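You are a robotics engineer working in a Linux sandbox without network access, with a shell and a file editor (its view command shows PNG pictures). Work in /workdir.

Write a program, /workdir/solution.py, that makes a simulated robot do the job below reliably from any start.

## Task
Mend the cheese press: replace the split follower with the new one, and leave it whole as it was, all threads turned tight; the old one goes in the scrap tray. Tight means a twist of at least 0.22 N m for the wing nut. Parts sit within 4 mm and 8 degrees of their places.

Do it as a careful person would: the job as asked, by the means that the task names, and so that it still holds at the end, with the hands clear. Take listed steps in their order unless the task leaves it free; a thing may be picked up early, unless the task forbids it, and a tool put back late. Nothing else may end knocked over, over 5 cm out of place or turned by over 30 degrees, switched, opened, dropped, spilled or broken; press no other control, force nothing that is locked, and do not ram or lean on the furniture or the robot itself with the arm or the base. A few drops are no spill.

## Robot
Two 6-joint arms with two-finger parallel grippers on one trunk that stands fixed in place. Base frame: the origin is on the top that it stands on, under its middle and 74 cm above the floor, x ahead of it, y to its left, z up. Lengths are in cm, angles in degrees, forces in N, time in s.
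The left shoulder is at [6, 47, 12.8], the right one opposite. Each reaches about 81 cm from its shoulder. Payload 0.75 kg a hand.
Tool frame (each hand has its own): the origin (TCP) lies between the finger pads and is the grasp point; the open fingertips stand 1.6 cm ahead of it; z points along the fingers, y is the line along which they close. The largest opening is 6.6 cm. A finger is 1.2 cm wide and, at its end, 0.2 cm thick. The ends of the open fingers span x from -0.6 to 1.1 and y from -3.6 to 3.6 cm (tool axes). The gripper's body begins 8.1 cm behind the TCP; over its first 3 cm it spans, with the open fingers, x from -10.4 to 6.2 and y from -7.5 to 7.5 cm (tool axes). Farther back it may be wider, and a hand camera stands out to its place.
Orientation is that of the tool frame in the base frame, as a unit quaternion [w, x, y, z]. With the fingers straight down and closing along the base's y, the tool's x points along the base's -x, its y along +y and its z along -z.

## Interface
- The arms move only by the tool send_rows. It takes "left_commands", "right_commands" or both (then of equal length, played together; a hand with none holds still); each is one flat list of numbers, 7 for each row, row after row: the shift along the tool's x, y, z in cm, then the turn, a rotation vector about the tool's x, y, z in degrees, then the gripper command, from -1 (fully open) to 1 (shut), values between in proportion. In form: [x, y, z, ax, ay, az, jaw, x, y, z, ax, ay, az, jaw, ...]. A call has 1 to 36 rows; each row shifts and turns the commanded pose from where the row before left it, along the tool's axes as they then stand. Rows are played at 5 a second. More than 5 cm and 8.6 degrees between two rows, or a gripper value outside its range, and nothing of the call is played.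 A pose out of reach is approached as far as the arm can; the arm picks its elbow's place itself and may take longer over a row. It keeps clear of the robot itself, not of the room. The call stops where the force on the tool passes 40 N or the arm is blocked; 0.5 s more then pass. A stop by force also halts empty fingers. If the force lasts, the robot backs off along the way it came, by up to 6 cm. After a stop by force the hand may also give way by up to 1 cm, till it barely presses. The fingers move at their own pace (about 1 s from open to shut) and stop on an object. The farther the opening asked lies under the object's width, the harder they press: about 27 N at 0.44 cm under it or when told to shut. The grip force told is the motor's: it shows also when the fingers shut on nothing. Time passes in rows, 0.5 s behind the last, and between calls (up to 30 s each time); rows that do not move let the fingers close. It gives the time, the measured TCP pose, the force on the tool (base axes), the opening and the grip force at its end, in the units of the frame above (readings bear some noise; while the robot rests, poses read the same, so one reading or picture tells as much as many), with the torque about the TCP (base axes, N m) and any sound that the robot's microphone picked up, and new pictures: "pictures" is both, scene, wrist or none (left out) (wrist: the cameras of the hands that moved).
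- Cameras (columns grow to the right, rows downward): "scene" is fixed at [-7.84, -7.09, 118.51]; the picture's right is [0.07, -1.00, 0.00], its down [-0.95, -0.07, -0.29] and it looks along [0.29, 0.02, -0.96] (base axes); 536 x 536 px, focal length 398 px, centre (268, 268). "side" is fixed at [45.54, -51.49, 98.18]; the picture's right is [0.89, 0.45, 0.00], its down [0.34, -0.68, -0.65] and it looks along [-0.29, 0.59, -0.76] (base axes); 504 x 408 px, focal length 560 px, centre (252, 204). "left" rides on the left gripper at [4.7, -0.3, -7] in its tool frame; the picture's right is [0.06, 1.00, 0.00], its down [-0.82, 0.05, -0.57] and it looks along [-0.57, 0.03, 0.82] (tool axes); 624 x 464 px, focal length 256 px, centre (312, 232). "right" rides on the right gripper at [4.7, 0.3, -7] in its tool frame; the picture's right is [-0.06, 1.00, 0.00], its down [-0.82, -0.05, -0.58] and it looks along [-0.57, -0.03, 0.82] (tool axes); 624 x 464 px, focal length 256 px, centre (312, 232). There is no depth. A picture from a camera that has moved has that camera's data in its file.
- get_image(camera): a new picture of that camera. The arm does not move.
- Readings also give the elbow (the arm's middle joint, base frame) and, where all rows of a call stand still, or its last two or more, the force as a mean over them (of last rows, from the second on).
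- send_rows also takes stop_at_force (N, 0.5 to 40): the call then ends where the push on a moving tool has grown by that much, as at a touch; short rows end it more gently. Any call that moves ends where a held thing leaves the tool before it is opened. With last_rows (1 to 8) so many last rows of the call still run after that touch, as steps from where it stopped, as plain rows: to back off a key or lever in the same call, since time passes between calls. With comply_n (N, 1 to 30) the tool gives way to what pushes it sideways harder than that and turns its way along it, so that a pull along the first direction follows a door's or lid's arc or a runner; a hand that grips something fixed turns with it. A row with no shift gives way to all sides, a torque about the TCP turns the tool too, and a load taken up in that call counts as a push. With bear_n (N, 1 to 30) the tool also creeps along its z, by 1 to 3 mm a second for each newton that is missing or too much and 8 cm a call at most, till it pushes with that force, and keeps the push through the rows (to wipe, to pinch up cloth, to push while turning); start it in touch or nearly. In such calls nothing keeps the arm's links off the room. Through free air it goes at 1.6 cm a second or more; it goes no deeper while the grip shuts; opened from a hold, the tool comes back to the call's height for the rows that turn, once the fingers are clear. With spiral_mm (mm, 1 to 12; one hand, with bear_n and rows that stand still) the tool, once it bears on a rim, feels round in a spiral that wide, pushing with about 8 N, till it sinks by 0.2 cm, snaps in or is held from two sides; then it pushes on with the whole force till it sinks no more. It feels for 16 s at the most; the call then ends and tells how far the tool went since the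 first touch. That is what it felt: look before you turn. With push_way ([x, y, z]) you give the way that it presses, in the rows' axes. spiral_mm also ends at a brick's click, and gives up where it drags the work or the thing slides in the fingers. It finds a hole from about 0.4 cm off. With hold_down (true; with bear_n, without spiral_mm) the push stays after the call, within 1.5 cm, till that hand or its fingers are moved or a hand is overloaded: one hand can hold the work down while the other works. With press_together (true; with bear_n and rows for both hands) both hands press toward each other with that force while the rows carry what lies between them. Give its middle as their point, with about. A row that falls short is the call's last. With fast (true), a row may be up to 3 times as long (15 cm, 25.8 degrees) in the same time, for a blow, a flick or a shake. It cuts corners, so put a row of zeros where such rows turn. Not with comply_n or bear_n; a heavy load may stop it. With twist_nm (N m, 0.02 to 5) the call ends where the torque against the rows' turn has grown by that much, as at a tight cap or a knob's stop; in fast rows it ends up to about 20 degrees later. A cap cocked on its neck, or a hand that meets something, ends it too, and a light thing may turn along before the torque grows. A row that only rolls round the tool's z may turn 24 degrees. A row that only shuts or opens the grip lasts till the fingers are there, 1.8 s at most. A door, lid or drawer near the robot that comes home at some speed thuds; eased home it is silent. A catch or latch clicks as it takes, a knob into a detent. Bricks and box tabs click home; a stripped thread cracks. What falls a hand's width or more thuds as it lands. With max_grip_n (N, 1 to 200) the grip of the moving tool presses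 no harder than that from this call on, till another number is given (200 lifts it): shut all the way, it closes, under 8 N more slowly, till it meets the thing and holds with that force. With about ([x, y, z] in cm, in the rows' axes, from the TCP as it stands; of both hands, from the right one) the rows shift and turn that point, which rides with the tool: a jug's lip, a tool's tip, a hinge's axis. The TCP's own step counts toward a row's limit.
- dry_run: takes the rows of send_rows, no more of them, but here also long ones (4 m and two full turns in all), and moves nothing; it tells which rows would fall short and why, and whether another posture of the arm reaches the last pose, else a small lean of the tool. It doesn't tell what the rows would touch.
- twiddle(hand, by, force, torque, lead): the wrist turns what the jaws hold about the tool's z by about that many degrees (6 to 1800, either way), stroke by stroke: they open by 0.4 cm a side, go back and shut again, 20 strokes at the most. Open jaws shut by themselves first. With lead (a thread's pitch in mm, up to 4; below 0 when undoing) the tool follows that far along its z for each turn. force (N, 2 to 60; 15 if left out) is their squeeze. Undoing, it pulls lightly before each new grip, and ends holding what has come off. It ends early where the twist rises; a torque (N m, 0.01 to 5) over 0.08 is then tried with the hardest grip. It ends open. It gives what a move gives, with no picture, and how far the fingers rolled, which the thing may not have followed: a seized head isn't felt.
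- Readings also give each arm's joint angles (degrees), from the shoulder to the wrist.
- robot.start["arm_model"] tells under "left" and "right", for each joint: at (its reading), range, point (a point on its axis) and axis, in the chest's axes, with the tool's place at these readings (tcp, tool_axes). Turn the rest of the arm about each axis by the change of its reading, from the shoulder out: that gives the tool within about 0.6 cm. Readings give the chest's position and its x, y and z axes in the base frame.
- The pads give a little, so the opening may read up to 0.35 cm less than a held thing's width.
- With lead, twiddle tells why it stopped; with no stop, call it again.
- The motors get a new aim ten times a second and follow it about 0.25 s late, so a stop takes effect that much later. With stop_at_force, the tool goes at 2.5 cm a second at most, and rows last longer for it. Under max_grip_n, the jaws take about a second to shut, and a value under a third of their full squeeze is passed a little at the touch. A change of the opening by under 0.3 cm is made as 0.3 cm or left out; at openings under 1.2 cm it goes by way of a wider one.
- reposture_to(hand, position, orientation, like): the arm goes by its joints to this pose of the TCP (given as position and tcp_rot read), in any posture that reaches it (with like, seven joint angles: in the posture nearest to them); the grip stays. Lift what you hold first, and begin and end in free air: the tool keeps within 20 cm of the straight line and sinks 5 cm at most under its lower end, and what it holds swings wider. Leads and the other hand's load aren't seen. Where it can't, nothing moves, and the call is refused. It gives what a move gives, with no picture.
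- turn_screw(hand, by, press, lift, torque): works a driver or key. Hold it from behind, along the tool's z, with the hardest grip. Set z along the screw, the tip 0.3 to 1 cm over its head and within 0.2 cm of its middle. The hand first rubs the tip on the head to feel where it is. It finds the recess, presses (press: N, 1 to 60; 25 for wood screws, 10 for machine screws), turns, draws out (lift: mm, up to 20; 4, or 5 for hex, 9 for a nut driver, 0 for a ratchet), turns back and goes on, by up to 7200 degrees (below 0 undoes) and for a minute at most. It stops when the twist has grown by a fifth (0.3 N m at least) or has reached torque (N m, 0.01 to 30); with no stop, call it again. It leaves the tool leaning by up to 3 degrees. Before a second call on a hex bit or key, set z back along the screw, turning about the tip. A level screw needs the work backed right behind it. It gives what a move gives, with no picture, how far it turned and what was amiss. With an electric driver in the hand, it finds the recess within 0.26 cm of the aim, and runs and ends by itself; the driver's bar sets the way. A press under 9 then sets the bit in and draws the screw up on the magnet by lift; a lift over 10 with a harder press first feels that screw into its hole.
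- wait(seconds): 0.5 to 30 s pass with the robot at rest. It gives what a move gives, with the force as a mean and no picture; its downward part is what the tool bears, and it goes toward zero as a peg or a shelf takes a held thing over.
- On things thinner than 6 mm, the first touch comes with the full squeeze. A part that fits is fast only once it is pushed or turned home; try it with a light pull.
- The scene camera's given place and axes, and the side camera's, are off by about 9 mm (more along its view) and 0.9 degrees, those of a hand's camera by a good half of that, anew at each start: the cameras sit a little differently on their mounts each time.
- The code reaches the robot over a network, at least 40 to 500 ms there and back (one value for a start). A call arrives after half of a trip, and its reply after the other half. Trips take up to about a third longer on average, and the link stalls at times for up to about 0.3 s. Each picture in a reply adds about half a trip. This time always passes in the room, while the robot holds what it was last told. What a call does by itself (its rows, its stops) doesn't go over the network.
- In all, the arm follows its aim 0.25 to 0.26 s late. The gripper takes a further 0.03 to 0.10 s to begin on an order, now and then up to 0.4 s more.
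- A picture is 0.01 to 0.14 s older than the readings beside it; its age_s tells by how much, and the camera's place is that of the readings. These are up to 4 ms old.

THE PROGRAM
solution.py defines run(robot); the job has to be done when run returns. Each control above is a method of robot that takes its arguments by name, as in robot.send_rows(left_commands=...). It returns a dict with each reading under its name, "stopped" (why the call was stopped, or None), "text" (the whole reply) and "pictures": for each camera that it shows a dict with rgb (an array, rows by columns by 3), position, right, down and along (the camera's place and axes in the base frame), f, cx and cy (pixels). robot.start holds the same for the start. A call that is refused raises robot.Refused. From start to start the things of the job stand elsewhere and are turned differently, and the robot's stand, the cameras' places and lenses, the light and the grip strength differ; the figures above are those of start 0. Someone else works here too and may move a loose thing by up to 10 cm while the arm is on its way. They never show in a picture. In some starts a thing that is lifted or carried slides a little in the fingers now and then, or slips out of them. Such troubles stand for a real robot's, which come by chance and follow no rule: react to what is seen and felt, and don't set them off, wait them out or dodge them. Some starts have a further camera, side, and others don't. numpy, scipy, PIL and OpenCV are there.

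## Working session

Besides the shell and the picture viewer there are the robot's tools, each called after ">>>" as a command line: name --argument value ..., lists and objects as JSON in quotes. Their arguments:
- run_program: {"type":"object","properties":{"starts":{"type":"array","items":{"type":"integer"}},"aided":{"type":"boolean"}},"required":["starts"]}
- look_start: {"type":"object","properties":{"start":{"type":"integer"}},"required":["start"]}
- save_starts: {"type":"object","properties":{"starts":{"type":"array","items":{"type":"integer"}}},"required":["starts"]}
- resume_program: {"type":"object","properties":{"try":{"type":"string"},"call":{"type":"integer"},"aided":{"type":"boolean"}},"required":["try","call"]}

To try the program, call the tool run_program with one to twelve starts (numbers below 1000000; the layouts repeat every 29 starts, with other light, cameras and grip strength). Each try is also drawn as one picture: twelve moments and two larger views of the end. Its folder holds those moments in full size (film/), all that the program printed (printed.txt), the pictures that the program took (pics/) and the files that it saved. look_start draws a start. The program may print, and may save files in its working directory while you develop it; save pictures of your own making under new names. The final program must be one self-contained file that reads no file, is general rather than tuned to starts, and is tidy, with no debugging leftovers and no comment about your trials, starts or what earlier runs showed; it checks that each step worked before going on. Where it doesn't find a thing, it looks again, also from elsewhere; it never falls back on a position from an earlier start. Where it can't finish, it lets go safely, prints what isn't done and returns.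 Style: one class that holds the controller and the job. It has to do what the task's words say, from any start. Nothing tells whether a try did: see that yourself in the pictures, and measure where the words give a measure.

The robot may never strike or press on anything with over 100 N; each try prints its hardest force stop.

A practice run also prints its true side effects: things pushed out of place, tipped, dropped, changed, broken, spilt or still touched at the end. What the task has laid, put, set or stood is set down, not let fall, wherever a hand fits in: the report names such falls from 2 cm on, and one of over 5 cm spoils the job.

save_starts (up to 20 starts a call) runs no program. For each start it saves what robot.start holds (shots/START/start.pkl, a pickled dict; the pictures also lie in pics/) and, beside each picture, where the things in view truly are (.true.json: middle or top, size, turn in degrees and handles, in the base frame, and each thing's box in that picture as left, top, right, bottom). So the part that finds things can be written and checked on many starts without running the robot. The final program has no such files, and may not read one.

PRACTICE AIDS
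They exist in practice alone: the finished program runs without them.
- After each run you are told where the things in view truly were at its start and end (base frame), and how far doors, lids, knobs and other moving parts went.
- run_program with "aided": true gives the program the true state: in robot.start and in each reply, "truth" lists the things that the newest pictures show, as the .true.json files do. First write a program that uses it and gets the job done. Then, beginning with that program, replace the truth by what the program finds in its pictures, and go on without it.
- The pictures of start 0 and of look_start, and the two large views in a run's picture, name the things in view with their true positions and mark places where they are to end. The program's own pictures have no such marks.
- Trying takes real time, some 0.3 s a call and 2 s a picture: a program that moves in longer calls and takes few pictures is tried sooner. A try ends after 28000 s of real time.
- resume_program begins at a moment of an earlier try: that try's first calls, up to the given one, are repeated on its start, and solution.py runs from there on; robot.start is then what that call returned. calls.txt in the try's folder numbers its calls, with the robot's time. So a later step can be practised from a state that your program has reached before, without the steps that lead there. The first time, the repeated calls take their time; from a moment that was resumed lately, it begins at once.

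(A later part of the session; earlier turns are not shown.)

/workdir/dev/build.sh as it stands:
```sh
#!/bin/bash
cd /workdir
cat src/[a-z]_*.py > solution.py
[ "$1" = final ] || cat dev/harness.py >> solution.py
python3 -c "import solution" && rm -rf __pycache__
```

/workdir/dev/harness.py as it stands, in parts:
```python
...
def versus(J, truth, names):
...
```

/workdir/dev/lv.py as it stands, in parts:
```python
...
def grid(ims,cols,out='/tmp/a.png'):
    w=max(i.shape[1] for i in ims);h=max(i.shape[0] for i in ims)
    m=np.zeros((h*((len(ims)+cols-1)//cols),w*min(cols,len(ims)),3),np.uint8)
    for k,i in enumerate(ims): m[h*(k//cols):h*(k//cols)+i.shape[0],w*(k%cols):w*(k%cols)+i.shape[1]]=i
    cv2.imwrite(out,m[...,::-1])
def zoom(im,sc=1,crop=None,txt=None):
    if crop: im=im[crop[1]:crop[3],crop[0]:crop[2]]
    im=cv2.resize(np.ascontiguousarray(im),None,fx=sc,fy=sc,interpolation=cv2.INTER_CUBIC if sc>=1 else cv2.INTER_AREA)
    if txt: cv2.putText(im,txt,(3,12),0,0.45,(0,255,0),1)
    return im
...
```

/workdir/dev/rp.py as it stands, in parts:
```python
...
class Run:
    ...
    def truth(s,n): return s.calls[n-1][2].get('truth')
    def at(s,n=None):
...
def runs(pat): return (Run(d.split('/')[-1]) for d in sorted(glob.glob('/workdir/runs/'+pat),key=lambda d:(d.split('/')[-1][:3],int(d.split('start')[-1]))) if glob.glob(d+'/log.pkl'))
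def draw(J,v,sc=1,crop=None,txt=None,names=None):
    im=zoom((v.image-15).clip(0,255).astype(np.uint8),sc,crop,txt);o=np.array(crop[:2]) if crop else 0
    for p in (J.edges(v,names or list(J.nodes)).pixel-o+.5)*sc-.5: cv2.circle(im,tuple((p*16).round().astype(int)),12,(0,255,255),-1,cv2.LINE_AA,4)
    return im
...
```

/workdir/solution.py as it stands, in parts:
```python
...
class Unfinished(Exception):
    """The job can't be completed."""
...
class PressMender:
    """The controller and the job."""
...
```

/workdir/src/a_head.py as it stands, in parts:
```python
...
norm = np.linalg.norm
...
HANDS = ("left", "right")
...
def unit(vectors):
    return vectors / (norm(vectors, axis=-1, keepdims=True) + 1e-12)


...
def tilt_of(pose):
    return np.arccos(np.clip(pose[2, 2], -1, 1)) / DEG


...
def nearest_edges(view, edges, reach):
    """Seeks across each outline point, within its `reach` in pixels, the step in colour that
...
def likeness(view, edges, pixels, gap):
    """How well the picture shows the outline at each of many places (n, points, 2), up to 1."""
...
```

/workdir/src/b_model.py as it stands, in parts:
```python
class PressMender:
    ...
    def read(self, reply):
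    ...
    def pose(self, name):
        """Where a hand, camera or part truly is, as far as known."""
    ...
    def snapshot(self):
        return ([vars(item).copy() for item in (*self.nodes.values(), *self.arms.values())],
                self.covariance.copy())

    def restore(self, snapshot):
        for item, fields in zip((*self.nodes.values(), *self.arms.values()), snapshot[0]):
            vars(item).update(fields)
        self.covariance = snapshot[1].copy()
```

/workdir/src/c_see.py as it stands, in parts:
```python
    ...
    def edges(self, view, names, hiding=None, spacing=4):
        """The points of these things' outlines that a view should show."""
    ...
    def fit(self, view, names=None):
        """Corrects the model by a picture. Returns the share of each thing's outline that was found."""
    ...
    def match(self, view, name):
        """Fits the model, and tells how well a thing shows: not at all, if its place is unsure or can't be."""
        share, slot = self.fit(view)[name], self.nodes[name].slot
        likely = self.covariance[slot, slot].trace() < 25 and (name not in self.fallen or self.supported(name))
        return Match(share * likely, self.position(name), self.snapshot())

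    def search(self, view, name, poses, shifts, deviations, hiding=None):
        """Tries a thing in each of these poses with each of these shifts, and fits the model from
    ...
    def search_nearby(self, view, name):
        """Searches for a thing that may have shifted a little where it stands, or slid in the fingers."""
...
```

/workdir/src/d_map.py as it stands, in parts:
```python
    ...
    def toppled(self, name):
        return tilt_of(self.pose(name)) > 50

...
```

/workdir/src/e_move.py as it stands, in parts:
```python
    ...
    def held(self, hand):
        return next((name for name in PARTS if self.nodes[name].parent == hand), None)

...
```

View /tmp/a.png

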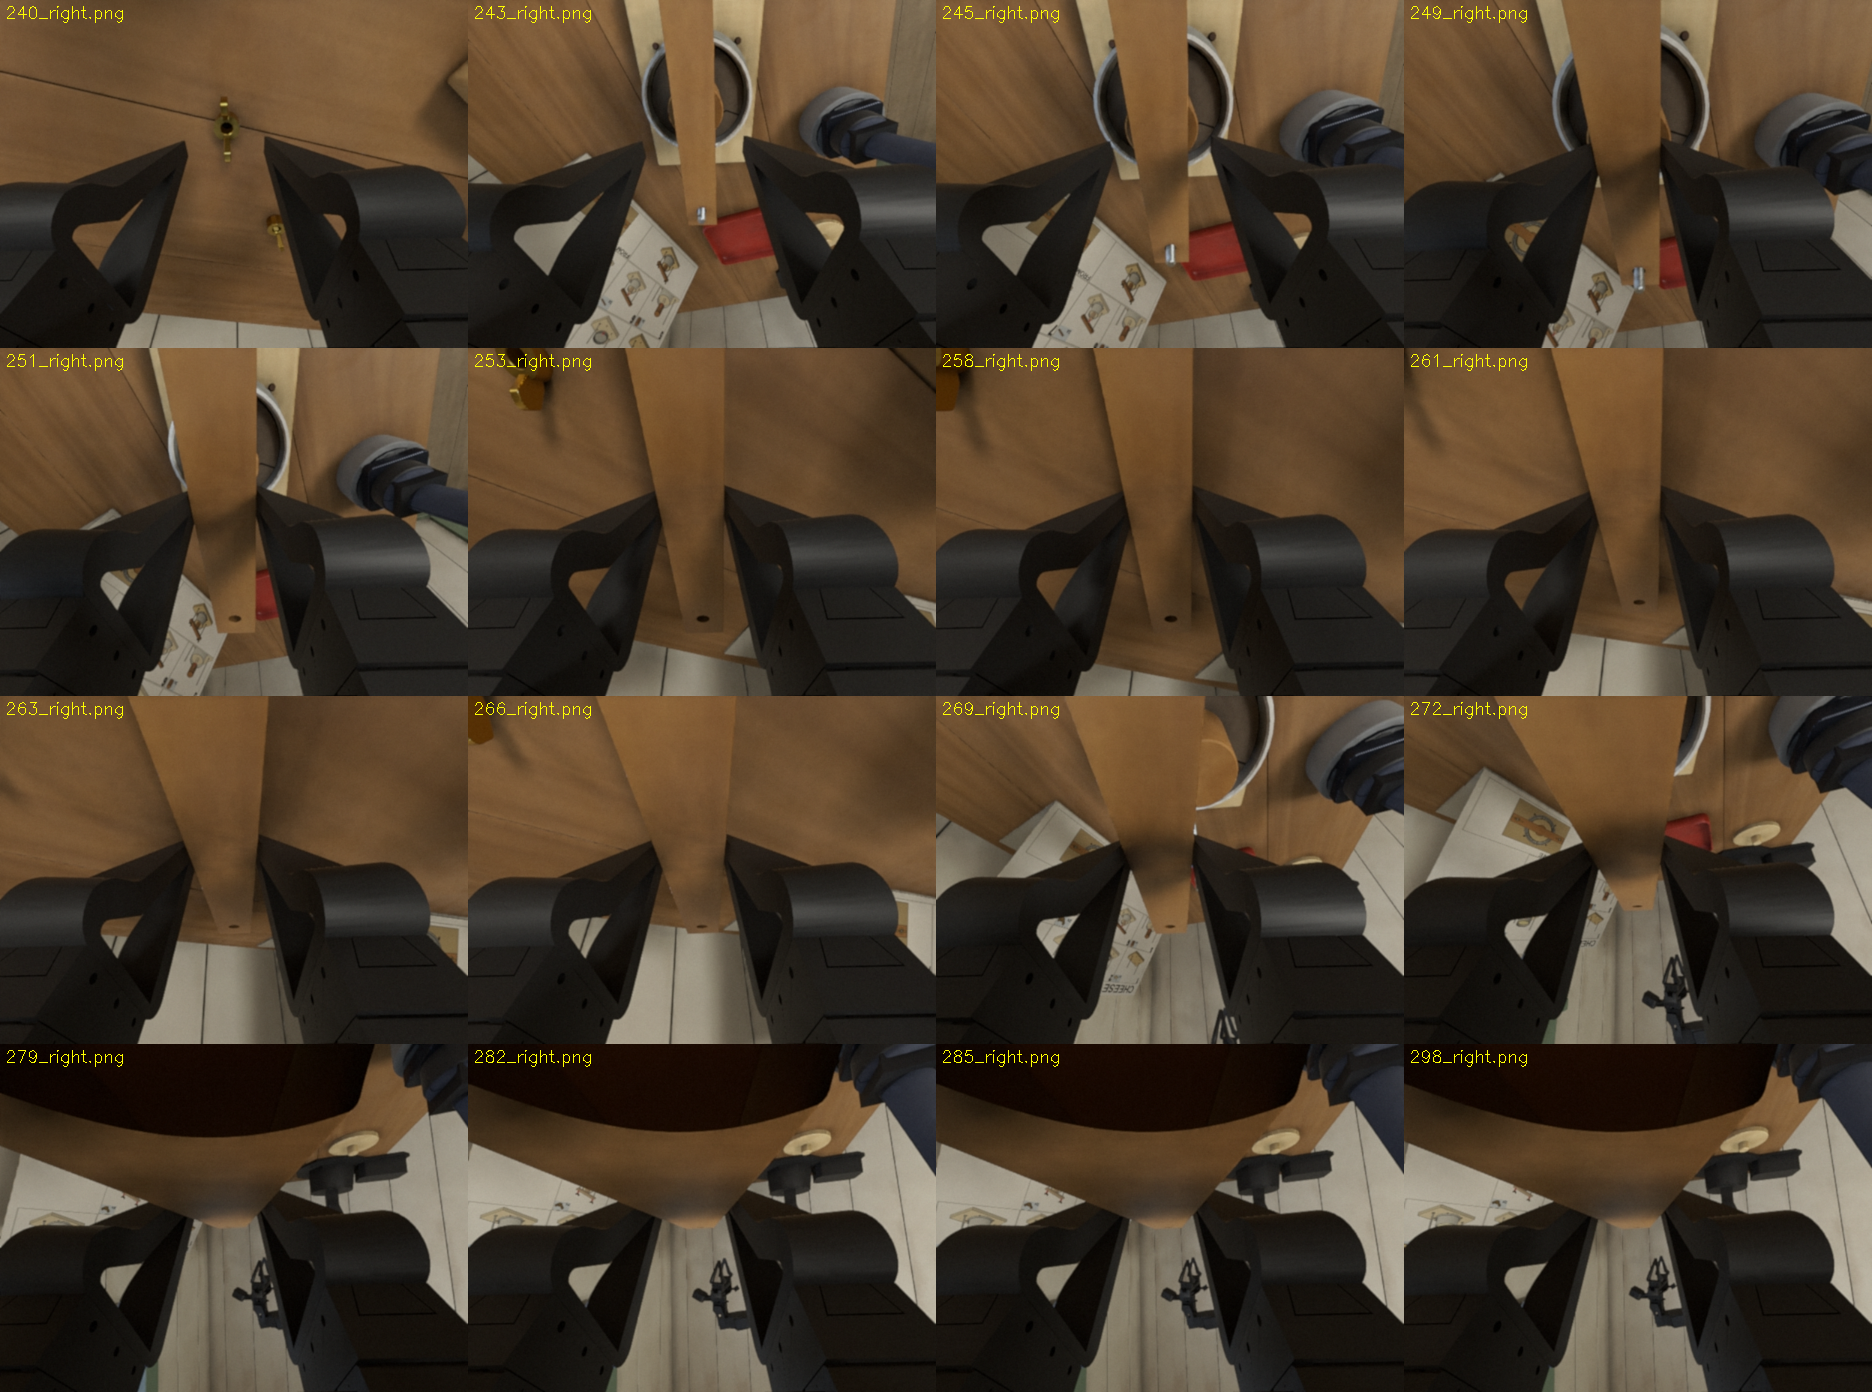

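```bash
cd /workdir/dev; sed -n 60,140p harness.py; cat tl.py; cat ov.py; cat rpl.py
```

```text
        v = pic(camera); R.snaps.append((len(R.calls), camera, where(), J.snapshot(), J.table, J.clutter, dict(J.spots))); return v
    def wrapped(view, names=None):
        o = fit(view, names)
        if 'search' not in where(): print('  FIT', len(R.calls), where(), {k[:6]: round(float(v), 2) for k, v in sorted(o.items())}, versus(J, R.truth, sorted(o)))
        return o
    J.picture, J.fit = picture, wrapped
    def wrapped(hand, goal, *a, **k):
        o = settle(hand, goal, *a, **k); print('  SETTLED', (J.pose(hand) - goal)[:3, 3], turn_of(inv(goal) @ J.pose(hand)) / DEG); return o
    J.settle = wrapped
    search = J.search
    def wrapped(view, name, *a):
        o = search(view, name, *a); b = J.snapshot(); J.restore(o.model); print('  SEARCH', len(R.calls), where(), name, '%.2f' % o[0], versus(J, R.truth, [name, 'base'])); J.restore(b); return o
    J.search = wrapped
    for E in (Setback, Unfinished):
        E.__init__ = lambda s, *a: print('!!!!', type(s).__name__, len(R.calls), *a)
    try:
        J.mend()
        print('MENDED at call', len(R.calls), J.turns)
        if PROBE and max(J.turns.values()) < 1 and J.nodes['new follower'].parent == 'base': probe(J, R)
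    except Exception: print('!!!! CRASH', traceback.format_exc())
    finally:
        R.snaps.append((len(R.calls), None, 'end', J.snapshot(), J.table, J.clutter, dict(J.spots)))
        st = dict(robot.start); st['pictures'] = {c: {k: v for k, v in p.items() if k != 'rgb'} for c, p in st['pictures'].items()}
        pickle.dump((st, R.calls, R.snaps, R.after), open('log.pkl', 'wb'))
        print('END clock', R.clock, 'real %.0f' % (time.time() - t0), 'cpu %.0f' % time.process_time(), 'pictures', len(R.snaps)); print(' ' * 3000)
_take = PressMender.take
def take(J, name, plan):
    print('TAKE', len(J.robot.calls), name, tuple(plan.hold)[:3], plan.hold.stances[0], 'to', plan.parent, plan.local[:3, 3], 'tilt %.0f' % tilt_of(J.pose(name))); _take(J, name, plan)
take.__code__ = take.__code__.replace(co_name='wrapped'); PressMender.take = take
from rp import *
# tl.py run from to thing
R=Run(sys.argv[1]);a,b=int(sys.argv[2]),int(sys.argv[3])
import re
for i,(name,kw,o,wh) in enumerate(R.calls[a-1:b],a):
    if name!='send_rows': continue
    h='left' if 'left_commands' in kw else 'right';p=np.array(o[h+'_position']);T=o.get('truth') or []
    rows=np.array(kw[h+'_commands']).reshape(-1,7)
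    s=' | '.join('%s %s %.0f t%s'%(t['name'].split()[-1][:3],t['centre'],t['yaw'],t['tilt']) for t in T if any(n in t['name'] for n in sys.argv[4:]) and 'centre' in t)
    snd=[l for l in o['text'].split('\n') if 'sound' in l or 'heard' in l]
    print(re.sub(' +',' ',' '.join(map(str,(i,'/'.join(w[:5] for w in wh.split('/')[-2:]),h[0],'%.0f'%rows[:,5].sum(),p.round(1),'F',np.round(o[h+'_wrist_force']).astype(int),'T',o[h+'_ft_torque'][2],'w',o[h+'_gripper_width'],'|',s,(o['stopped'] or '')[:90],*snd)))).replace('[ ','[').replace(',',''))
from rp import *
# ov.py cols run:call,call ...   overlay of the model as the run had it after that picture
ims=[]
for a in sys.argv[2:]:
    r,ns=a.split(':');R=Run(r)
    for n in map(int,ns.split(',')):
        J,v=R.at(n)
        if n in R.after: J.restore(R.after[n])
        else: J.recognise(v,[v.eye.split()[0]])
        ims.append(cv2.resize(draw(J,v,1,None,f'{r} {n}'),(468,348),interpolation=cv2.INTER_AREA))
grid(ims,int(sys.argv[1]))
def rep(f,*pairs):
    p='/workdir/src/'+f;s=open(p).read()
    for a,b in pairs:
        assert s.count(a)==1,a;s=s.replace(a,b)
    open(p,'w').write(s)
```

```bash
cd /workdir/dev; cat > x9.py <<'E'


_bring = PressMender.bring
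def bring(J, name, goal):
    if name == 'block': raise Unfinished('practice ends here')
    _bring(J, name, goal)
bring.__code__ = bring.__code__.replace(co_name='wrapped'); PressMender.bring = bring
E
./build.sh; cat x9.py >> ../solution.py; cd ..; python3 -c "import solution"; rm -rf __pycache__
```

```text
(no output)
```

>>> run_program --starts '[2035,1107,1136]' --aided true

```text
start 2035: the program ran to its end; ended at 537 s after 268 calls; force stops 0; side effects: none; picture: runs/042_start2035/film.png
truly, at the start (base frame, cm): press base middle [18.2, -12.9, 9.3], turned -108.0 degrees; whey pan middle [18.2, -12.9, 3.8], turned -108.0 degrees; cheese mould middle [18.2, -12.9, 7.4], turned -108.0 degrees; new follower middle [2.8, 29.4, 1.6], turned 27.0 degrees; pusher block middle [18.2, -12.9, 12.7], turned -108.0 degrees; press bar middle [18.2, -12.9, 16.1], turned -108.0 degrees; wing nut middle [21.4, -3.4, 18.2], turned -108.0 degrees; wing nut middle [15.1, -22.4, 18.2], turned -108.0 degrees; split follower middle [18.2, -12.9, 10.5], turned -108.0 degrees; scrap top [21.0, 23.0, 0.4], turned -90.0 degrees; scrap tray middle [21.0, 23.0, 1.3], turned -90.0 degrees; leaflet middle [48.9, 12.5, 13.3], turned -82.0 degrees
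truly, at the end (base frame, cm): press base middle [17.0, -13.0, 9.3], turned -114.0 degrees; whey pan middle [17.1, -13.0, 3.8], turned -114.0 degrees; cheese mould middle [17.1, -13.0, 7.4], turned -114.0 degrees; new follower middle [2.8, 29.4, 1.6], turned 27.0 degrees; pusher block middle [17.3, -13.1, 12.7], turned -113.0 degrees; press bar middle [4.3, -7.6, 0.9], turned -116.0 degrees; wing nut middle [37.0, -33.0, 1.2], turned 31.0 degrees; wing nut middle [27.9, -40.0, 1.2], turned 16.0 degrees; split follower middle [17.3, -13.1, 10.5], turned -114.0 degrees; scrap top [21.0, 23.0, 0.4], turned -90.0 degrees; scrap tray middle [21.0, 23.0, 1.3], turned -90.0 degrees

start 1107: the program ran to its end; ended at 475 s after 229 calls; force stops 0; side effects: none; picture: runs/042_start1107/film.png
truly, at the start (base frame, cm): press base middle [18.2, -12.9, 9.3], turned -108.0 degrees; whey pan middle [18.2, -12.9, 3.8], turned -108.0 degrees; cheese mould middle [18.2, -12.9, 7.4], turned -108.0 degrees; new follower middle [2.8, 29.4, 1.6], turned 27.0 degrees; pusher block middle [18.2, -12.9, 12.7], turned -108.0 degrees; press bar middle [18.2, -12.9, 16.1], turned -108.0 degrees; wing nut middle [21.4, -3.4, 18.2], turned -108.0 degrees; wing nut middle [15.1, -22.4, 18.2], turned -108.0 degrees; split follower middle [18.2, -12.9, 10.5], turned -108.0 degrees; scrap top [21.0, 23.0, 0.4], turned -90.0 degrees; scrap tray middle [21.0, 23.0, 1.3], turned -90.0 degrees
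truly, at the end (base frame, cm): press base middle [18.2, -12.9, 9.3], turned -108.0 degrees; whey pan middle [18.2, -12.8, 3.8], turned -108.0 degrees; cheese mould middle [18.3, -12.9, 7.4], turned -108.0 degrees; new follower middle [2.8, 29.4, 1.6], turned 27.0 degrees; pusher block middle [18.4, -13.0, 12.7], turned -111.0 degrees; press bar middle [34.0, -24.3, 0.9], turned -135.0 degrees; wing nut middle [37.1, -33.3, 1.2], turned 30.0 degrees; wing nut middle [28.0, -40.2, 1.2], turned 15.0 degrees; split follower middle [18.4, -12.9, 10.5], turned -111.0 degrees; scrap top [21.0, 23.0, 0.4], turned -90.0 degrees; scrap tray middle [21.0, 23.0, 1.3], turned -90.0 degrees

start 1136: the program ran to its end; ended at 414 s after 222 calls; force stops 0; side effects: none; picture: runs/042_start1136/film.png
truly, at the start (base frame, cm): press base middle [18.2, -12.9, 9.3], turned -108.0 degrees; whey pan middle [18.2, -12.9, 3.8], turned -108.0 degrees; cheese mould middle [18.2, -12.9, 7.4], turned -108.0 degrees; new follower middle [2.8, 29.4, 1.6], turned 27.0 degrees; pusher block middle [18.2, -12.9, 12.7], turned -108.0 degrees; press bar middle [18.2, -12.9, 16.1], turned -108.0 degrees; wing nut middle [21.4, -3.4, 18.2], turned -108.0 degrees; wing nut middle [15.1, -22.4, 18.2], turned -108.0 degrees; split follower middle [18.2, -12.9, 10.5], turned -108.0 degrees; scrap top [21.0, 23.0, 0.4], turned -90.0 degrees; scrap tray middle [21.0, 23.0, 1.3], turned -90.0 degrees; leaflet middle [48.9, 12.5, 13.3], turned -82.0 degrees
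truly, at the end (base frame, cm): press base middle [18.2, -12.9, 9.3], turned -108.0 degrees; whey pan middle [18.2, -12.9, 3.8], turned -108.0 degrees; cheese mould middle [18.2, -12.9, 7.4], turned -108.0 degrees; new follower middle [2.8, 29.4, 1.6], turned 27.0 degrees; pusher block middle [18.2, -12.9, 12.7], turned -108.0 degrees; press bar middle [33.8, -24.1, 0.9], turned -135.0 degrees; wing nut middle [38.0, -32.1, 1.2], turned 31.0 degrees; wing nut middle [27.9, -40.0, 1.2], turned 15.0 degrees; split follower middle [18.2, -12.9, 10.5], turned -108.0 degrees; scrap top [21.0, 23.0, 0.4], turned -90.0 degrees; scrap tray middle [21.0, 23.0, 1.3], turned -90.0 degrees
```

```bash
cd /workdir; cp dev/final_040.py solution.py; awk '/TAKE.* bar/{p=1} p' runs/042_start2035/printed.txt | sed 's/  */ /g' | cut -c1-260 | head -75
```

```text
TAKE 207 bar ('right', 0, 0) (0, 0) to None [ 39. -23. 0.] tilt 0
208 t414 bring/take/grip r 2 [ 28.33 -39.94 5.7 ] F [ 3.3 1.6 -2.4] Tz 0.03 w 5.58 
209 t419 bring/take/reach/travel r 21 [ 18.19 -12.45 23.43] F [-0.8 -2.2 -2.9] Tz 0.04 w 5.58 
 FIT 210 bring/take {'bar': 0.83, 'base': 0.84, 'block': 0.77, 'mould': 0.93, 'pan': 0.47, 'right': 0.97, 'split ': 0.48, 'tray': 0.9} | bar [-0. 0.04 0.01] y0.1 | base [-0. 0.05 -0.05] y-0.8 | block [-0.01 0.06 0. ] | mould [-0.01 0.03 0.01] | split follower 
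211 t421 bring/take/move r 4 [ 18.55 -12.32 19.21] F [0.6 3.5 1.4] Tz 0.01 w 5.58 
 FIT 212 bring/take {'bar': 0.67, 'base': 0.78, 'block': 0.82, 'mould': 0.69, 'pan': 0.71, 'right': 0.91, 'split ': 0.59, 'tray': 0.79} | bar [0.04 0.05 0.01] y0.0 | base [ 0.04 0.05 -0.05] y-0.9 | block [0.04 0.06 0. ] | mould [0.04 0.03 0.01] | split followe
213 t423 bring/take/settle/move r 4 [ 18.35 -12.29 16.85] F [2.4 5.1 1.6] Tz -0.03 w 5.58 
214 t424 bring/take/settle/move r 3 [ 18.33 -12.33 16.85] F [3.2 6.4 2.1] Tz -0.04 w 5.58 
 SETTLED [-0.03 0.06 -0.12] [ 0.08 0.08 -0.03]
215 t426 bring/take/grip r 2 [ 18.32 -12.32 16.85] F [1.8 6.7 3.1] Tz 0.04 w 3.12 
 FIT 216 bring/take {'bar': 0.53, 'base': 0.65, 'block': 0.72, 'mould': 0.55, 'pan': 0.63, 'right': 0.54, 'split ': 0.31, 'tray': 0.53} | bar [-0.03 0.05 0.01] y-0.6 | base [ 0.05 0.05 -0.05] y-0.9 | block [0.05 0.06 0. ] | mould [0.05 0.03 0.01] | split follo
 FIT 216 bring/take/refit {'bar': 0.55, 'base': 0.65, 'block': 0.72, 'mould': 0.58, 'pan': 0.63, 'right': 0.54, 'split ': 0.31, 'tray': 0.53} | bar [-0.04 0.03 0.01] y-0.7 | base [ 0.05 0.05 -0.05] y-0.9 | block [0.05 0.06 0. ] | mould [0.05 0.03 0.01] | split
217 t430 bring/take/rise/move r 12 [ 18.3 -12.41 21.35] F [-1.3 -5.3 -6.6] Tz 0.01 w 3.12 
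 FIT 218 bring/take {'bar': 0.69, 'base': 0.75, 'block': 0.7, 'mould': 0.74, 'pan': 0.64, 'right': 0.82, 'split ': 0.45, 'tray': 0.37} | bar [0.03 0.06 0.07] y0.1 tilt 0.7/1 | base [ 0.03 0.06 -0.05] y-0.8 | block [0.02 0.07 0. ] | mould [0.02 0.04 0.02] | spl
219 t436 bring/put/reach/travel r 25 [ 39.27 -22.7 4.95] F [-1. -1.5 -1.6] Tz 0.03 w 3.12 
 FIT 220 bring/put {'bar': 0.6, 'first ': 0.58, 'right': 0.8} | bar [ 0.18 -0.06 0.19] y-1.0 tilt 1.0/1 | first nut [ 0.06 -0.01 0.03] y-0.7
 FIT 220 bring/put/refit {'bar': 0.66, 'first ': 0.58, 'right': 0.81} | bar [ 0.13 -0.09 0.19] y-1.0 tilt 0.9/1 | first nut [ 0.06 -0.01 0.03] y-0.7
 SEARCH 220 bring/put/search_nearby bar 0.60 | bar [ 0.17 -0.07 0.18] y-1.0 tilt 0.9/1 | base [ 0.03 0.06 -0.05] y-0.8
221 t440 bring/put/lower/move r 5 [ 39.24 -22.63 3.91] F [-0.5 -1.9 -2.9] Tz -0.09 w 3.12 
222 t442 bring/put/lower/move r 4 [ 39.23 -22.65 3.11] F [ 5.4 3.8 -0.6] Tz 0.02 w 3.12 
223 t443 bring/put/lower/move r 5 [ 39.25 -22.55 2.36] F [ 6.4 4.9 -1.3] Tz 0.02 w 3.12 
224 t445 bring/put/lower/move r 5 [ 39.26 -22.59 1.74] F [3.1 2.5 2.5] Tz 0.06 w 3.12 
 FIT 225 bring/put {'bar': 0.36, 'first ': 0.37, 'right': 0.69} | bar [ 0.2 -0.09 0.18] y-0.9 | first nut [0.02 0.01 0.03] y-0.5
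 FIT 225 bring/put/refit {'bar': 0.36, 'first ': 0.37, 'right': 0.69} | bar [ 0.26 -0.06 0.17] y-0.9 | first nut [0.01 0.01 0.03] y-0.5
 SEARCH 225 bring/put/search_nearby bar 0.53 | bar [ 0.26 -0.2 1.5 ] y-0.1 tilt 7.8/0 | base [ 0.03 0.06 -0.05] y-0.8
226 t448 bring/put/lower/move r 4 [ 39.39 -22.48 1.72] F [2.8 2.1 2.3] Tz 0.06 w 3.12 
 FIT 227 bring/put {'bar': 0.11, 'first ': 0.17, 'right': 0.46} | bar [ 0.08 -0.25 1.41] y-0.3 | first nut [ 0.01 -0.01 0.03] y-0.5
 FIT 227 bring/put/refit {'bar': 0.12, 'first ': 0.17, 'right': 0.48} | bar [ 0.07 -0.27 1.47] y-0.4 | first nut [ 0. -0.01 0.03] y-0.5
 SEARCH 227 bring/put/search_nearby bar 0.47 | bar [ 0.44 -0.16 2.52] y1.1 tilt 13.9/0 | base [ 0.03 0.06 -0.05] y-0.8
228 t451 bring/put/lower/move r 4 [ 39.34 -22.38 1.83] F [1. 0.5 6.9] Tz -0.13 w 3.12 
 FIT 229 bring/put {'bar': 0.01, 'right': 0.15} | bar [-0.15 -0.51 2.43] y1.4
 FIT 229 bring/put/refit {'bar': 0.04, 'right': 0.28} | bar [-0.1 -0.6 2.46] y-0.1
 SEARCH 229 bring/put/search_nearby bar 0.42 | bar [ 0.27 -0.39 2.32] y1.2 tilt 9.4/0 | base [ 0.03 0.06 -0.05] y-0.8
!!!! Setback 229 the bar doesn't go down into its place
Setback: the bar doesn't go down into its place.
230 t455 back_off/rise/move r 7 [ 39.06 -22.59 5.1 ] F [ 2.3 2.9 -2.8] Tz 0.02 w 3.12 
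231 t457 bring/put/reach/travel r 6 [ 38.76 -22.31 4.69] F [ 3.5 3.8 -6.2] Tz 0.05 w 3.12 
 FIT 232 bring/put {'bar': 0.15, 'right': 0.51} | bar [ 0.02 -0.55 2.2 ] y1.1 tilt 0.6/9
 FIT 232 bring/put/refit {'bar': 0.16, 'right': 0.51} | bar [ 0.02 -0.56 2.2 ] y1.1 tilt 0.6/9
 SEARCH 232 bring/put/search_nearby bar 0.18 | bar [-0.15 -0.59 1.76] y0.7 tilt 1.7/9 | base [ 0.03 0.06 -0.05] y-0.8
!!!! Setback 232 the bar isn't seen where it should be
Setback: the bar isn't seen where it should be.
233 t461 back_off/rise/move r 7 [ 38.77 -22.34 8.65] F [-0.5 -0.6 -3.1] Tz 0.0 w 3.12 
234 t466 put/insert/reach/travel r 20 [ 20.59 -13.38 21.74] F [1.6 3.6 0.6] Tz 0.01 w 3.12 
 FIT 235 bring/put/insert {'bar': 0.07, 'base': 0.81, 'block': 0.86, 'mould': 0.66, 'new fo': 0.85, 'right': 0.38, 'split ': 0.52, 'tray': 0.94} | bar [ 0.14 -0.45 2.09] y0.7 tilt 1.1/10 | base [ 0.06 0.08 -0.05] y-0.7 | block [0.06 0.08 0. ] | mould [0.02 0.1
 FIT 235 bring/put/insert/refit {'bar': 0.28, 'base': 0.76, 'block': 0.74, 'mould': 0.66, 'new fo': 0.85, 'right': 0.5, 'split ': 0.57, 'tray': 0.96} | bar [-0.08 -0.4 2.14] y3.3 tilt 0.6/10 | base [ 0.06 0.08 -0.05] y-0.6 | block [ 0.06 0.08 -0. ] | mould [0.
 SEARCH 235 bring/put/insert/search_nearby bar 0.67 | bar [ 0.31 -0.02 3.72] y-0.1 tilt 11.3/10 | base [ 0.06 0.08 -0.05] y-0.6
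236 t470 put/insert/settle/move r 5 [ 19.05 -12.84 20.91] F [ 5.8 -3.5 1.2] Tz 0.78 w 3.18 
237 t471 put/insert/settle/move r 3 [ 17.32 -12.06 20.46] F [ 3.2 0.3 -0.6] Tz 0.49 w 3.23 
238 t472 put/insert/settle/move r 3 [ 17.53 -12.2 20.5 ] F [4.2 3.5 0.1] Tz 0.2 w 3.19 
239 t474 put/insert/settle/move r 3 [ 17.56 -12.23 20.46] F [ 1.9 -3.2 -3.5] Tz 0.1 w 3.18 
240 t475 put/insert/settle/move r 3 [ 17.64 -12.18 20.54] F [2.3 0.6 0.6] Tz -0.01 w 3.17 
241 t476 put/insert/settle/move r 3 [ 17.71 -12.24 20.53] F [-0.1 -1. -3. ] Tz -0.05 w 3.17 
242 t478 put/insert/settle/move r 3 [ 17.81 -12.24 20.61] F [ 1.8 -0.7 0.7] Tz -0.03 w 3.17 
 SETTLED [-0.02 0.02 0.04] [0.03 0.01 0.08]
 FIT 243 bring/put/insert {'bar': 0.02, 'base': 0.07, 'block': 0.03, 'mould': 0.03, 'new fo': 0.9, 'right': 0.54, 'split ': 0.12, 'tray': 0.31} | bar [ 0.15 -0.69 3.66] y-3.5 tilt 0.1/12 | base [ 1.23 0.21 -0.05] y5.4 | block [ 1.02 0.21 -0. ] | mould [1.08 0.
 FIT 243 bring/put/insert/refit {'bar': 0.01, 'base': 0.06, 'block': 0.03, 'mould': 0.02, 'new fo': 0.9, 'right': 0.52, 'split ': 0.1, 'tray': 0.3} | bar [ 0.14 -0.69 3.65] y-3.5 tilt 0.1/12 | base [ 1.23 0.21 -0.05] y5.4 | block [ 1.02 0.22 -0. ] | mould [1.0
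 SEARCH 243 bring/put/insert/search_nearby bar 0.16 | bar [-0.17 -1.66 3.59] y-2.3 tilt 16.5/12 | base [ 1.26 0.2 -0.05] y5.3
!!!! Setback 243 the bar isn't seen where it should be
Setback: the bar isn't seen where it should be.
244 t482 back_off/rise/move r 7 [ 17.72 -12.34 24.46] F [-0.4 -3.2 -2.4] Tz -0.01 w 3.17 
245 t484 put/insert/reach/travel r 7 [ 15.15 -11.18 21.83] F [0.9 0.6 0.6] Tz 0.07 w 3.15 
 FIT 246 bring/put/insert {'bar': 0.0, 'base': 0.04, 'block': 0.0, 'mould': 0.0, 'new fo': 0.66, 'right': 0.45, 'split ': 0.0, 'tray': 0.4} | bar [ 0.11 -0.73 3.67] y-2.2 tilt 0.6/8 | base [ 1.27 0.2 -0.05] y5.4 | block [ 1.06 0.21 -0. ] | mould [1.13 0.23 0.0
 FIT 246 bring/put/insert/refit {'bar': 0.02, 'base': 0.04, 'block': 0.0, 'mould': 0.0, 'new fo': 0.66, 'right': 0.45, 'split ': 0.0, 'tray': 0.4} | bar [ 0.1 -0.73 3.67] y-2.3 tilt 0.6/8 | base [ 1.26 0.2 -0.05] y5.4 | block [ 1.06 0.21 -0. ] | mould [1.12 0.
 SEARCH 246 bring/put/insert/search_nearby bar 0.40 | bar [-0.09 -1.33 4.9 ] y-3.9 tilt 10.1/8 | base [ 1.27 0.2 -0.05] y5.4
!!!! Setback 246 the bar isn't seen where it should be
Setback: the bar isn't seen where it should be.
247 t488 back_off/rise/move r 7 [ 15.21 -11.28 25.69] F [ 0.6 -2.2 -4.7] Tz 0.07 w 3.12 
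248 t491 put/insert/reach/travel r 6 [ 15.06 -11.06 21.82] F [2.5 5.2 2.8] Tz -0.04 w 3.12 
 FIT 249 bring/put/insert {'bar': 0.02, 'base': 0.01, 'block': 0.01, 'mould': 0.01, 'new fo': 0.8, 'right': 0.52, 'split ': 0.0, 'tray': 0.38} | bar [ 0.1 -0.72 4.07] y-0.3 tilt 0.4/6 | base [ 1.25 0.21 -0.05] y5.3 | block [ 1.04 0.22 -0. ] | mould [1.11 0.24 
 FIT 249 bring/put/insert/refit {'bar': 0.02, 'base': 0.03, 'block': 0.01, 'mould': 0.01, 'new fo': 0.8, 'right': 0.52, 'split ': 0.0, 'tray': 0.38} | bar [ 0.09 -0.72 4.07] y-0.3 tilt 0.4/6 | base [ 1.22 0.22 -0.05] y5.3 | block [ 1.02 0.22 -0. ] | mould [1.0
 SEARCH 249 bring/put/insert/search_nearby base 0.05 | base [ 2.41 0.14 -0.05] y-4.7 | base [ 2.41 0.14 -0.05] y-4.7
!!!! Setback 249 the bar isn't seen where it should be
Setback: the bar isn't seen where it should be.
250 t495 back_off/rise/move r 7 [ 15.06 -11.19 25.55] F [-1.1 -3.2 -5.5] Tz 0.06 w 3.12 
```

```bash
cd /workdir/dev; export OMP_NUM_THREADS=1; cat > q1.py <<'E'
from rp import *
R=Run('042_start2035');ims=[]
J,v=R.at(225)
ims.append(zoom((v.image-15).clip(0,255).astype(np.uint8),1,None,'raw'))
b=J.snapshot();s=J.fit(v);ims.append(draw(J,v,1,None,'plain %.2f'%s['bar']))
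for nm in ('plain','search'):
    if nm=='search':
        J.restore(b);m=J.search_nearby(v,'bar');J.restore(m.model);ims.append(draw(J,v,1,None,'search %.2f'%m.share))
    e=J.edges(v,['bar']);d,st=nearest_edges(v,e,np.full(len(e.point),3.));f=(st>0)&(abs(d)<1.5)
    print(nm,len(f),f.mean(),'like',likeness(v,e,e.pixel[None],2.5), J.nodes['bar'].local[:3,3], tilt_of(J.pose('bar')), versus(J,R.truth(225),['bar']))
    h=J.edges(v,['right']);d,st=nearest_edges(v,h,np.full(len(h.point),3.));print(' hand',((st>0)&(abs(d)<1.5)).mean())
grid(ims,3)
E
python3 q1.py; sed -n 228,251p ../src/c_see.py
```

```text
plain 85 0.7176470588235294 like [0.5] [ 0.47 -0.01  1.83] 0.3146361150438061  | bar [ 0.19 -0.1   0.16] y-0.9
 hand 0.918918918918919
search 85 0.5294117647058824 like [0.34] [ 0.58 -0.13  0.48] 7.782892322510209  | bar [ 0.26 -0.2   1.5 ] y-0.1 tilt 7.8/0
 hand 0.9230769230769231
        if self.held(self.hand):  # a load may nudge what lies loose in the press
            for name in ("mould", "new follower"):
                self.loosen(name, spread((0.06, 0.06, 0.001), 0.001))
        before = self.snapshot()
        shares, model = self.fit(view), self.snapshot()
        weakest = min(names, key=lambda name: shares[name])
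        held = self.nodes[weakest].parent in HANDS
        for enough, remedy in ((SURE, self.refit), (SURE if held else FOUND, self.search_nearby)):
            if shares[weakest] < enough:
                self.restore(before)
                share, _, other = remedy(view, weakest)
                if share > max(shares[weakest] + 0.1, FOUND):
                    shares[weakest], model = share, other
        missing = [name for name in names if shares[name] < SEEN]
        self.restore(before if missing else model)
        return missing

    def sight(self, hand, *names):
        """Takes a picture, and makes sure that it shows these things where they should be."""
        missing = self.recognise(self.picture(hand), names)
        self.lost = self.lost.difference(names).union(missing)
        if missing:
            raise Setback(f"the {missing[0]} isn't seen where it should be")
```

View /tmp/a.png

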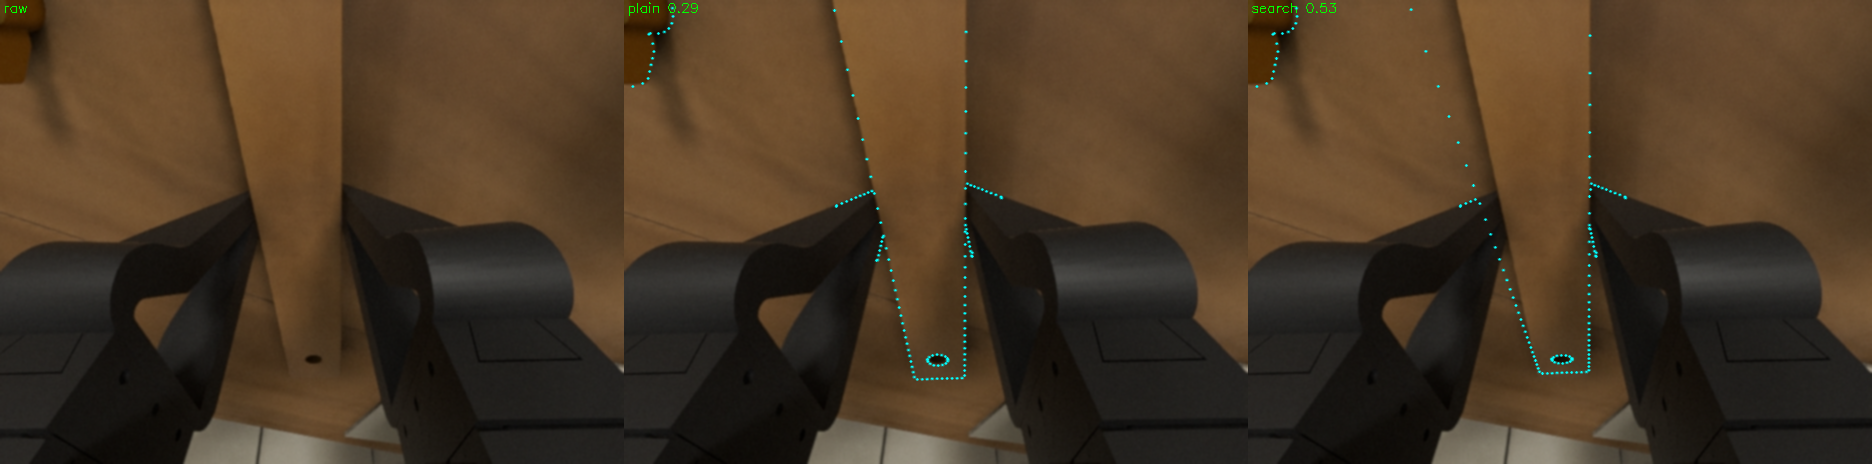

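```bash
cd /workdir/dev; cat > q2.py <<'E'
import glob,re,collections,numpy as np
S=collections.defaultdict(list);acc=[]
for d in sorted(glob.glob('/workdir/runs/0[34]*')):
    if d.split('/')[-1]<'030': continue
    L=open(d+'/printed.txt').read().split('\n');cur=None;k=0;goal=None
    for i,l in enumerate(L):
        m=re.match(r'TAKE \d+ (.+?) \(.* to (\w+) .*tilt (\d+)',l)
        if m: cur,goal,k=m.group(1),m.group(2),0;tilt=int(m.group(3))
        m=re.match(r'  FIT (\d+) (\S+) (\{.*?\})',l)
        if m and cur and 'refit' not in m.group(2) and 'bring' in m.group(2) and tilt<5:
            sh=eval(m.group(3));k+=1
            best=sh.get(cur[:6],0)
            for l2 in L[i+1:i+3]:
                m2=re.match(r'  FIT %s \S+refit (\{.*?\})'%m.group(1),l2)
                if m2: best=max(best,eval(m2.group(1)).get(cur[:6],0))
                m3=re.match(r'  SEARCH %s \S+ (.+?) (\d\.\d\d)  \| .+? \[(.*?)\]'%m.group(1),l2)
                if m3 and float(m3.group(2))>max(best+.1,.42):
                    e=np.array(m3.group(3).split(),float);acc.append((d.split('/')[-1],m.group(1),m.group(2),m3.group(1),best,float(m3.group(2)),e))
            if k<=7: S[cur.split()[-1],goal,k,m.group(2).split('/')[-1]].append(best)
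for k,v in sorted(S.items()):
    if len(v)>15 and np.percentile(v,3)<.5: print(k,len(v),np.sort(v)[:7],np.median(v))
print(len(acc))
for a in acc:
    if np.linalg.norm(a[-1])>.5 and np.linalg.norm(a[-1])<30: print(*a)
E
python3 q2.py
```

```text
('bar', 'None', 5, 'put') 96 [0.34 0.38 0.41 0.48 0.48 0.52 0.54] 0.71
('bar', 'None', 6, 'put') 96 [0.32 0.36 0.38 0.39 0.4  0.43 0.46] 0.72
('bar', 'None', 7, 'put') 89 [0.12 0.12 0.32 0.41 0.48 0.51 0.57] 0.72
('bar', 'base', 2, 'take') 56 [0.11 0.44 0.44 0.55 0.55 0.57 0.6 ] 0.72
('bar', 'base', 4, 'insert') 52 [0.41 0.46 0.5  0.52 0.53 0.55 0.55] 0.71
('bar', 'base', 7, 'put') 48 [0.44 0.49 0.5  0.53 0.56 0.57 0.6 ] 0.685
('block', 'None', 1, 'take') 155 [0.04 0.13 0.32 0.33 0.41 0.43 0.45] 0.87
('block', 'None', 4, 'put') 31 [0.32 0.49 0.55 0.57 0.61 0.65 0.65] 0.75
('block', 'None', 5, 'put') 94 [0.35 0.41 0.41 0.42 0.42 0.44 0.45] 0.69
('block', 'None', 6, 'put') 94 [0.25 0.33 0.36 0.37 0.38 0.41 0.41] 0.62
('block', 'None', 7, 'put') 63 [0.45 0.46 0.47 0.49 0.55 0.56 0.58] 0.74
('block', 'base', 1, 'take') 119 [0.1  0.21 0.24 0.36 0.39 0.5  0.54] 0.79
('block', 'base', 2, 'take') 116 [0.01 0.06 0.07 0.4  0.4  0.41 0.44] 0.705
('block', 'base', 3, 'take') 113 [0.41 0.42 0.42 0.46 0.46 0.46 0.46] 0.68
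('block', 'base', 5, 'insert') 75 [0.46 0.47 0.49 0.5  0.51 0.51 0.55] 0.67
('block', 'base', 6, 'insert') 75 [0.34 0.39 0.42 0.42 0.44 0.46 0.46] 0.6
('follower', 'None', 1, 'take') 85 [0.03 0.04 0.21 0.22 0.27 0.34 0.44] 0.84
('follower', 'None', 2, 'take') 80 [0.   0.37 0.4  0.52 0.52 0.55 0.63] 0.87
('follower', 'base', 1, 'take') 71 [0.02 0.06 0.1  0.11 0.17 0.74 0.78] 1.0
('follower', 'tray', 1, 'take') 80 [0.04 0.07 0.08 0.09 0.11 0.13 0.14] 0.85
('follower', 'tray', 2, 'take') 75 [0.12 0.18 0.25 0.29 0.39 0.53 0.54] 0.83
('follower', 'tray', 4, 'take') 22 [0.41 0.42 0.44 0.46 0.48 0.51 0.62] 0.705
('follower', 'tray', 6, 'put') 57 [0.07 0.09 0.61 0.62 0.64 0.66 0.66] 0.77
56
030_start124 259 bring/take split follower 0.15 0.81 [-1.27  0.76 -0.04]
031_start133 220 bring/put bar 0.34 0.52 [ 0.41 -0.27  1.19]
033_start1006 272 bring/take split follower 0.14 0.95 [-1.13  1.44 -0.07]
033_start1023 267 bring/take split follower 0.07 0.91 [-1.81  0.82 -0.06]
034_start1024 308 bring/put/insert block 0.47 0.58 [0.77 0.06 0.16]
035_start1029 436 bring/take split follower 0.46 0.81 [-0.17 -0.23  3.48]
038_start1061 227 bring/put bar 0.4 0.53 [ 0.46 -0.21  1.32]
038_start1062 732 bring/put/insert block 0.51 0.69 [0.26 0.45 0.08]
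038_start1064 220 bring/put bar 0.39 0.53 [-0.33 -0.26  1.03]
038_start1064 222 bring/put bar 0.12 0.55 [-0.35 -0.31  1.26]
039_start1075 380 bring/take split follower 0.35 0.5 [8.6  3.74 5.45]
039_start1075 418 bring/take split follower 0.24 0.48 [7.38 4.31 5.43]
039_start1075 458 bring/take split follower 0.31 0.44 [8.16 3.62 5.42]
039_start1082 316 bring/put/insert new follower 0.35 0.53 [0.93 0.09 0.07]
039_start1087 216 bring/put bar 0.48 0.65 [-0.35  0.25  0.45]
042_start2035 225 bring/put bar 0.36 0.53 [ 0.26 -0.2   1.5 ]
042_start2035 227 bring/put bar 0.12 0.47 [ 0.44 -0.16  2.52]
042_start2035 235 bring/put/insert bar 0.28 0.67 [ 0.31 -0.02  3.72]
042_start2035 252 bring/put/insert bar 0.0 0.48 [-0.06 -1.35  5.4 ]
042_start2035 258 bring/put/insert bar 0.02 0.43 [-0.06 -1.39  5.04]
```

```bash
cd /workdir/dev; export OMP_NUM_THREADS=1; cat > q3.py <<'E'
from rp import *
import os
# candidates' measures for held sights
def parts(J,v,name):
    e=J.edges(v,[name]);
    if not len(e.point): return 0,0,0
    d,st=nearest_edges(v,e,np.full(len(e.point),3.));f=(st>0)&(abs(d)<1.5)
    c=np.minimum(norm(e.step,axis=1,keepdims=True),.8);w=c*unit(e.across@J.pose(name)[:3,:2])**2
    o=(f@w).sum()/(w.sum()+2)
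    return min((f@w+1.5*o)/(w.sum(0)+1.5)),o,likeness(v,e,e.pixel[None],2.5)[0]
out=[];half=int(sys.argv[1])
for i,R in enumerate(r for p in ('042*','039*','038*','037*') for r in runs(p)):
    if i%2!=half: continue
    txt=open(R.dir+'/printed.txt').read()
    for sn in R.snaps:
        if sn[1] not in HANDS or 'bring' not in sn[2]: continue
        J,v=R.at(sn[0]);name=J.held(sn[1])
        if not name or J.toppled(name): continue
        import re
        m=re.search(r'  FIT %d \S+ (\{.*?\})'%sn[0],txt)
        out.append((R.name,sn[0],sn[2],name,eval(m.group(1)).get(name[:6],0)))
pickle.dump(out,open('/tmp/held%d.pkl'%half,'wb'))
import collections
print(len(out),collections.Counter((o[3],o[4]<.6) for o in out))
E
(python3 q3.py 0 & python3 q3.py 1; wait)
```

```text
479 Counter({('block', False): 173, ('first nut', False): 72, ('second nut', False): 71, ('bar', False): 66, ('new follower', False): 29, ('block', True): 29, ('split follower', False): 26, ('bar', True): 10, ('second nut', True): 2, ('first nut', True): 1})
426 Counter({('block', False): 153, ('second nut', False): 68, ('first nut', False): 67, ('bar', False): 50, ('bar', True): 31, ('new follower', False): 20, ('split follower', False): 19, ('block', True): 14, ('new follower', True): 2, ('split follower', True): 1, ('first nut', True): 1})
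```

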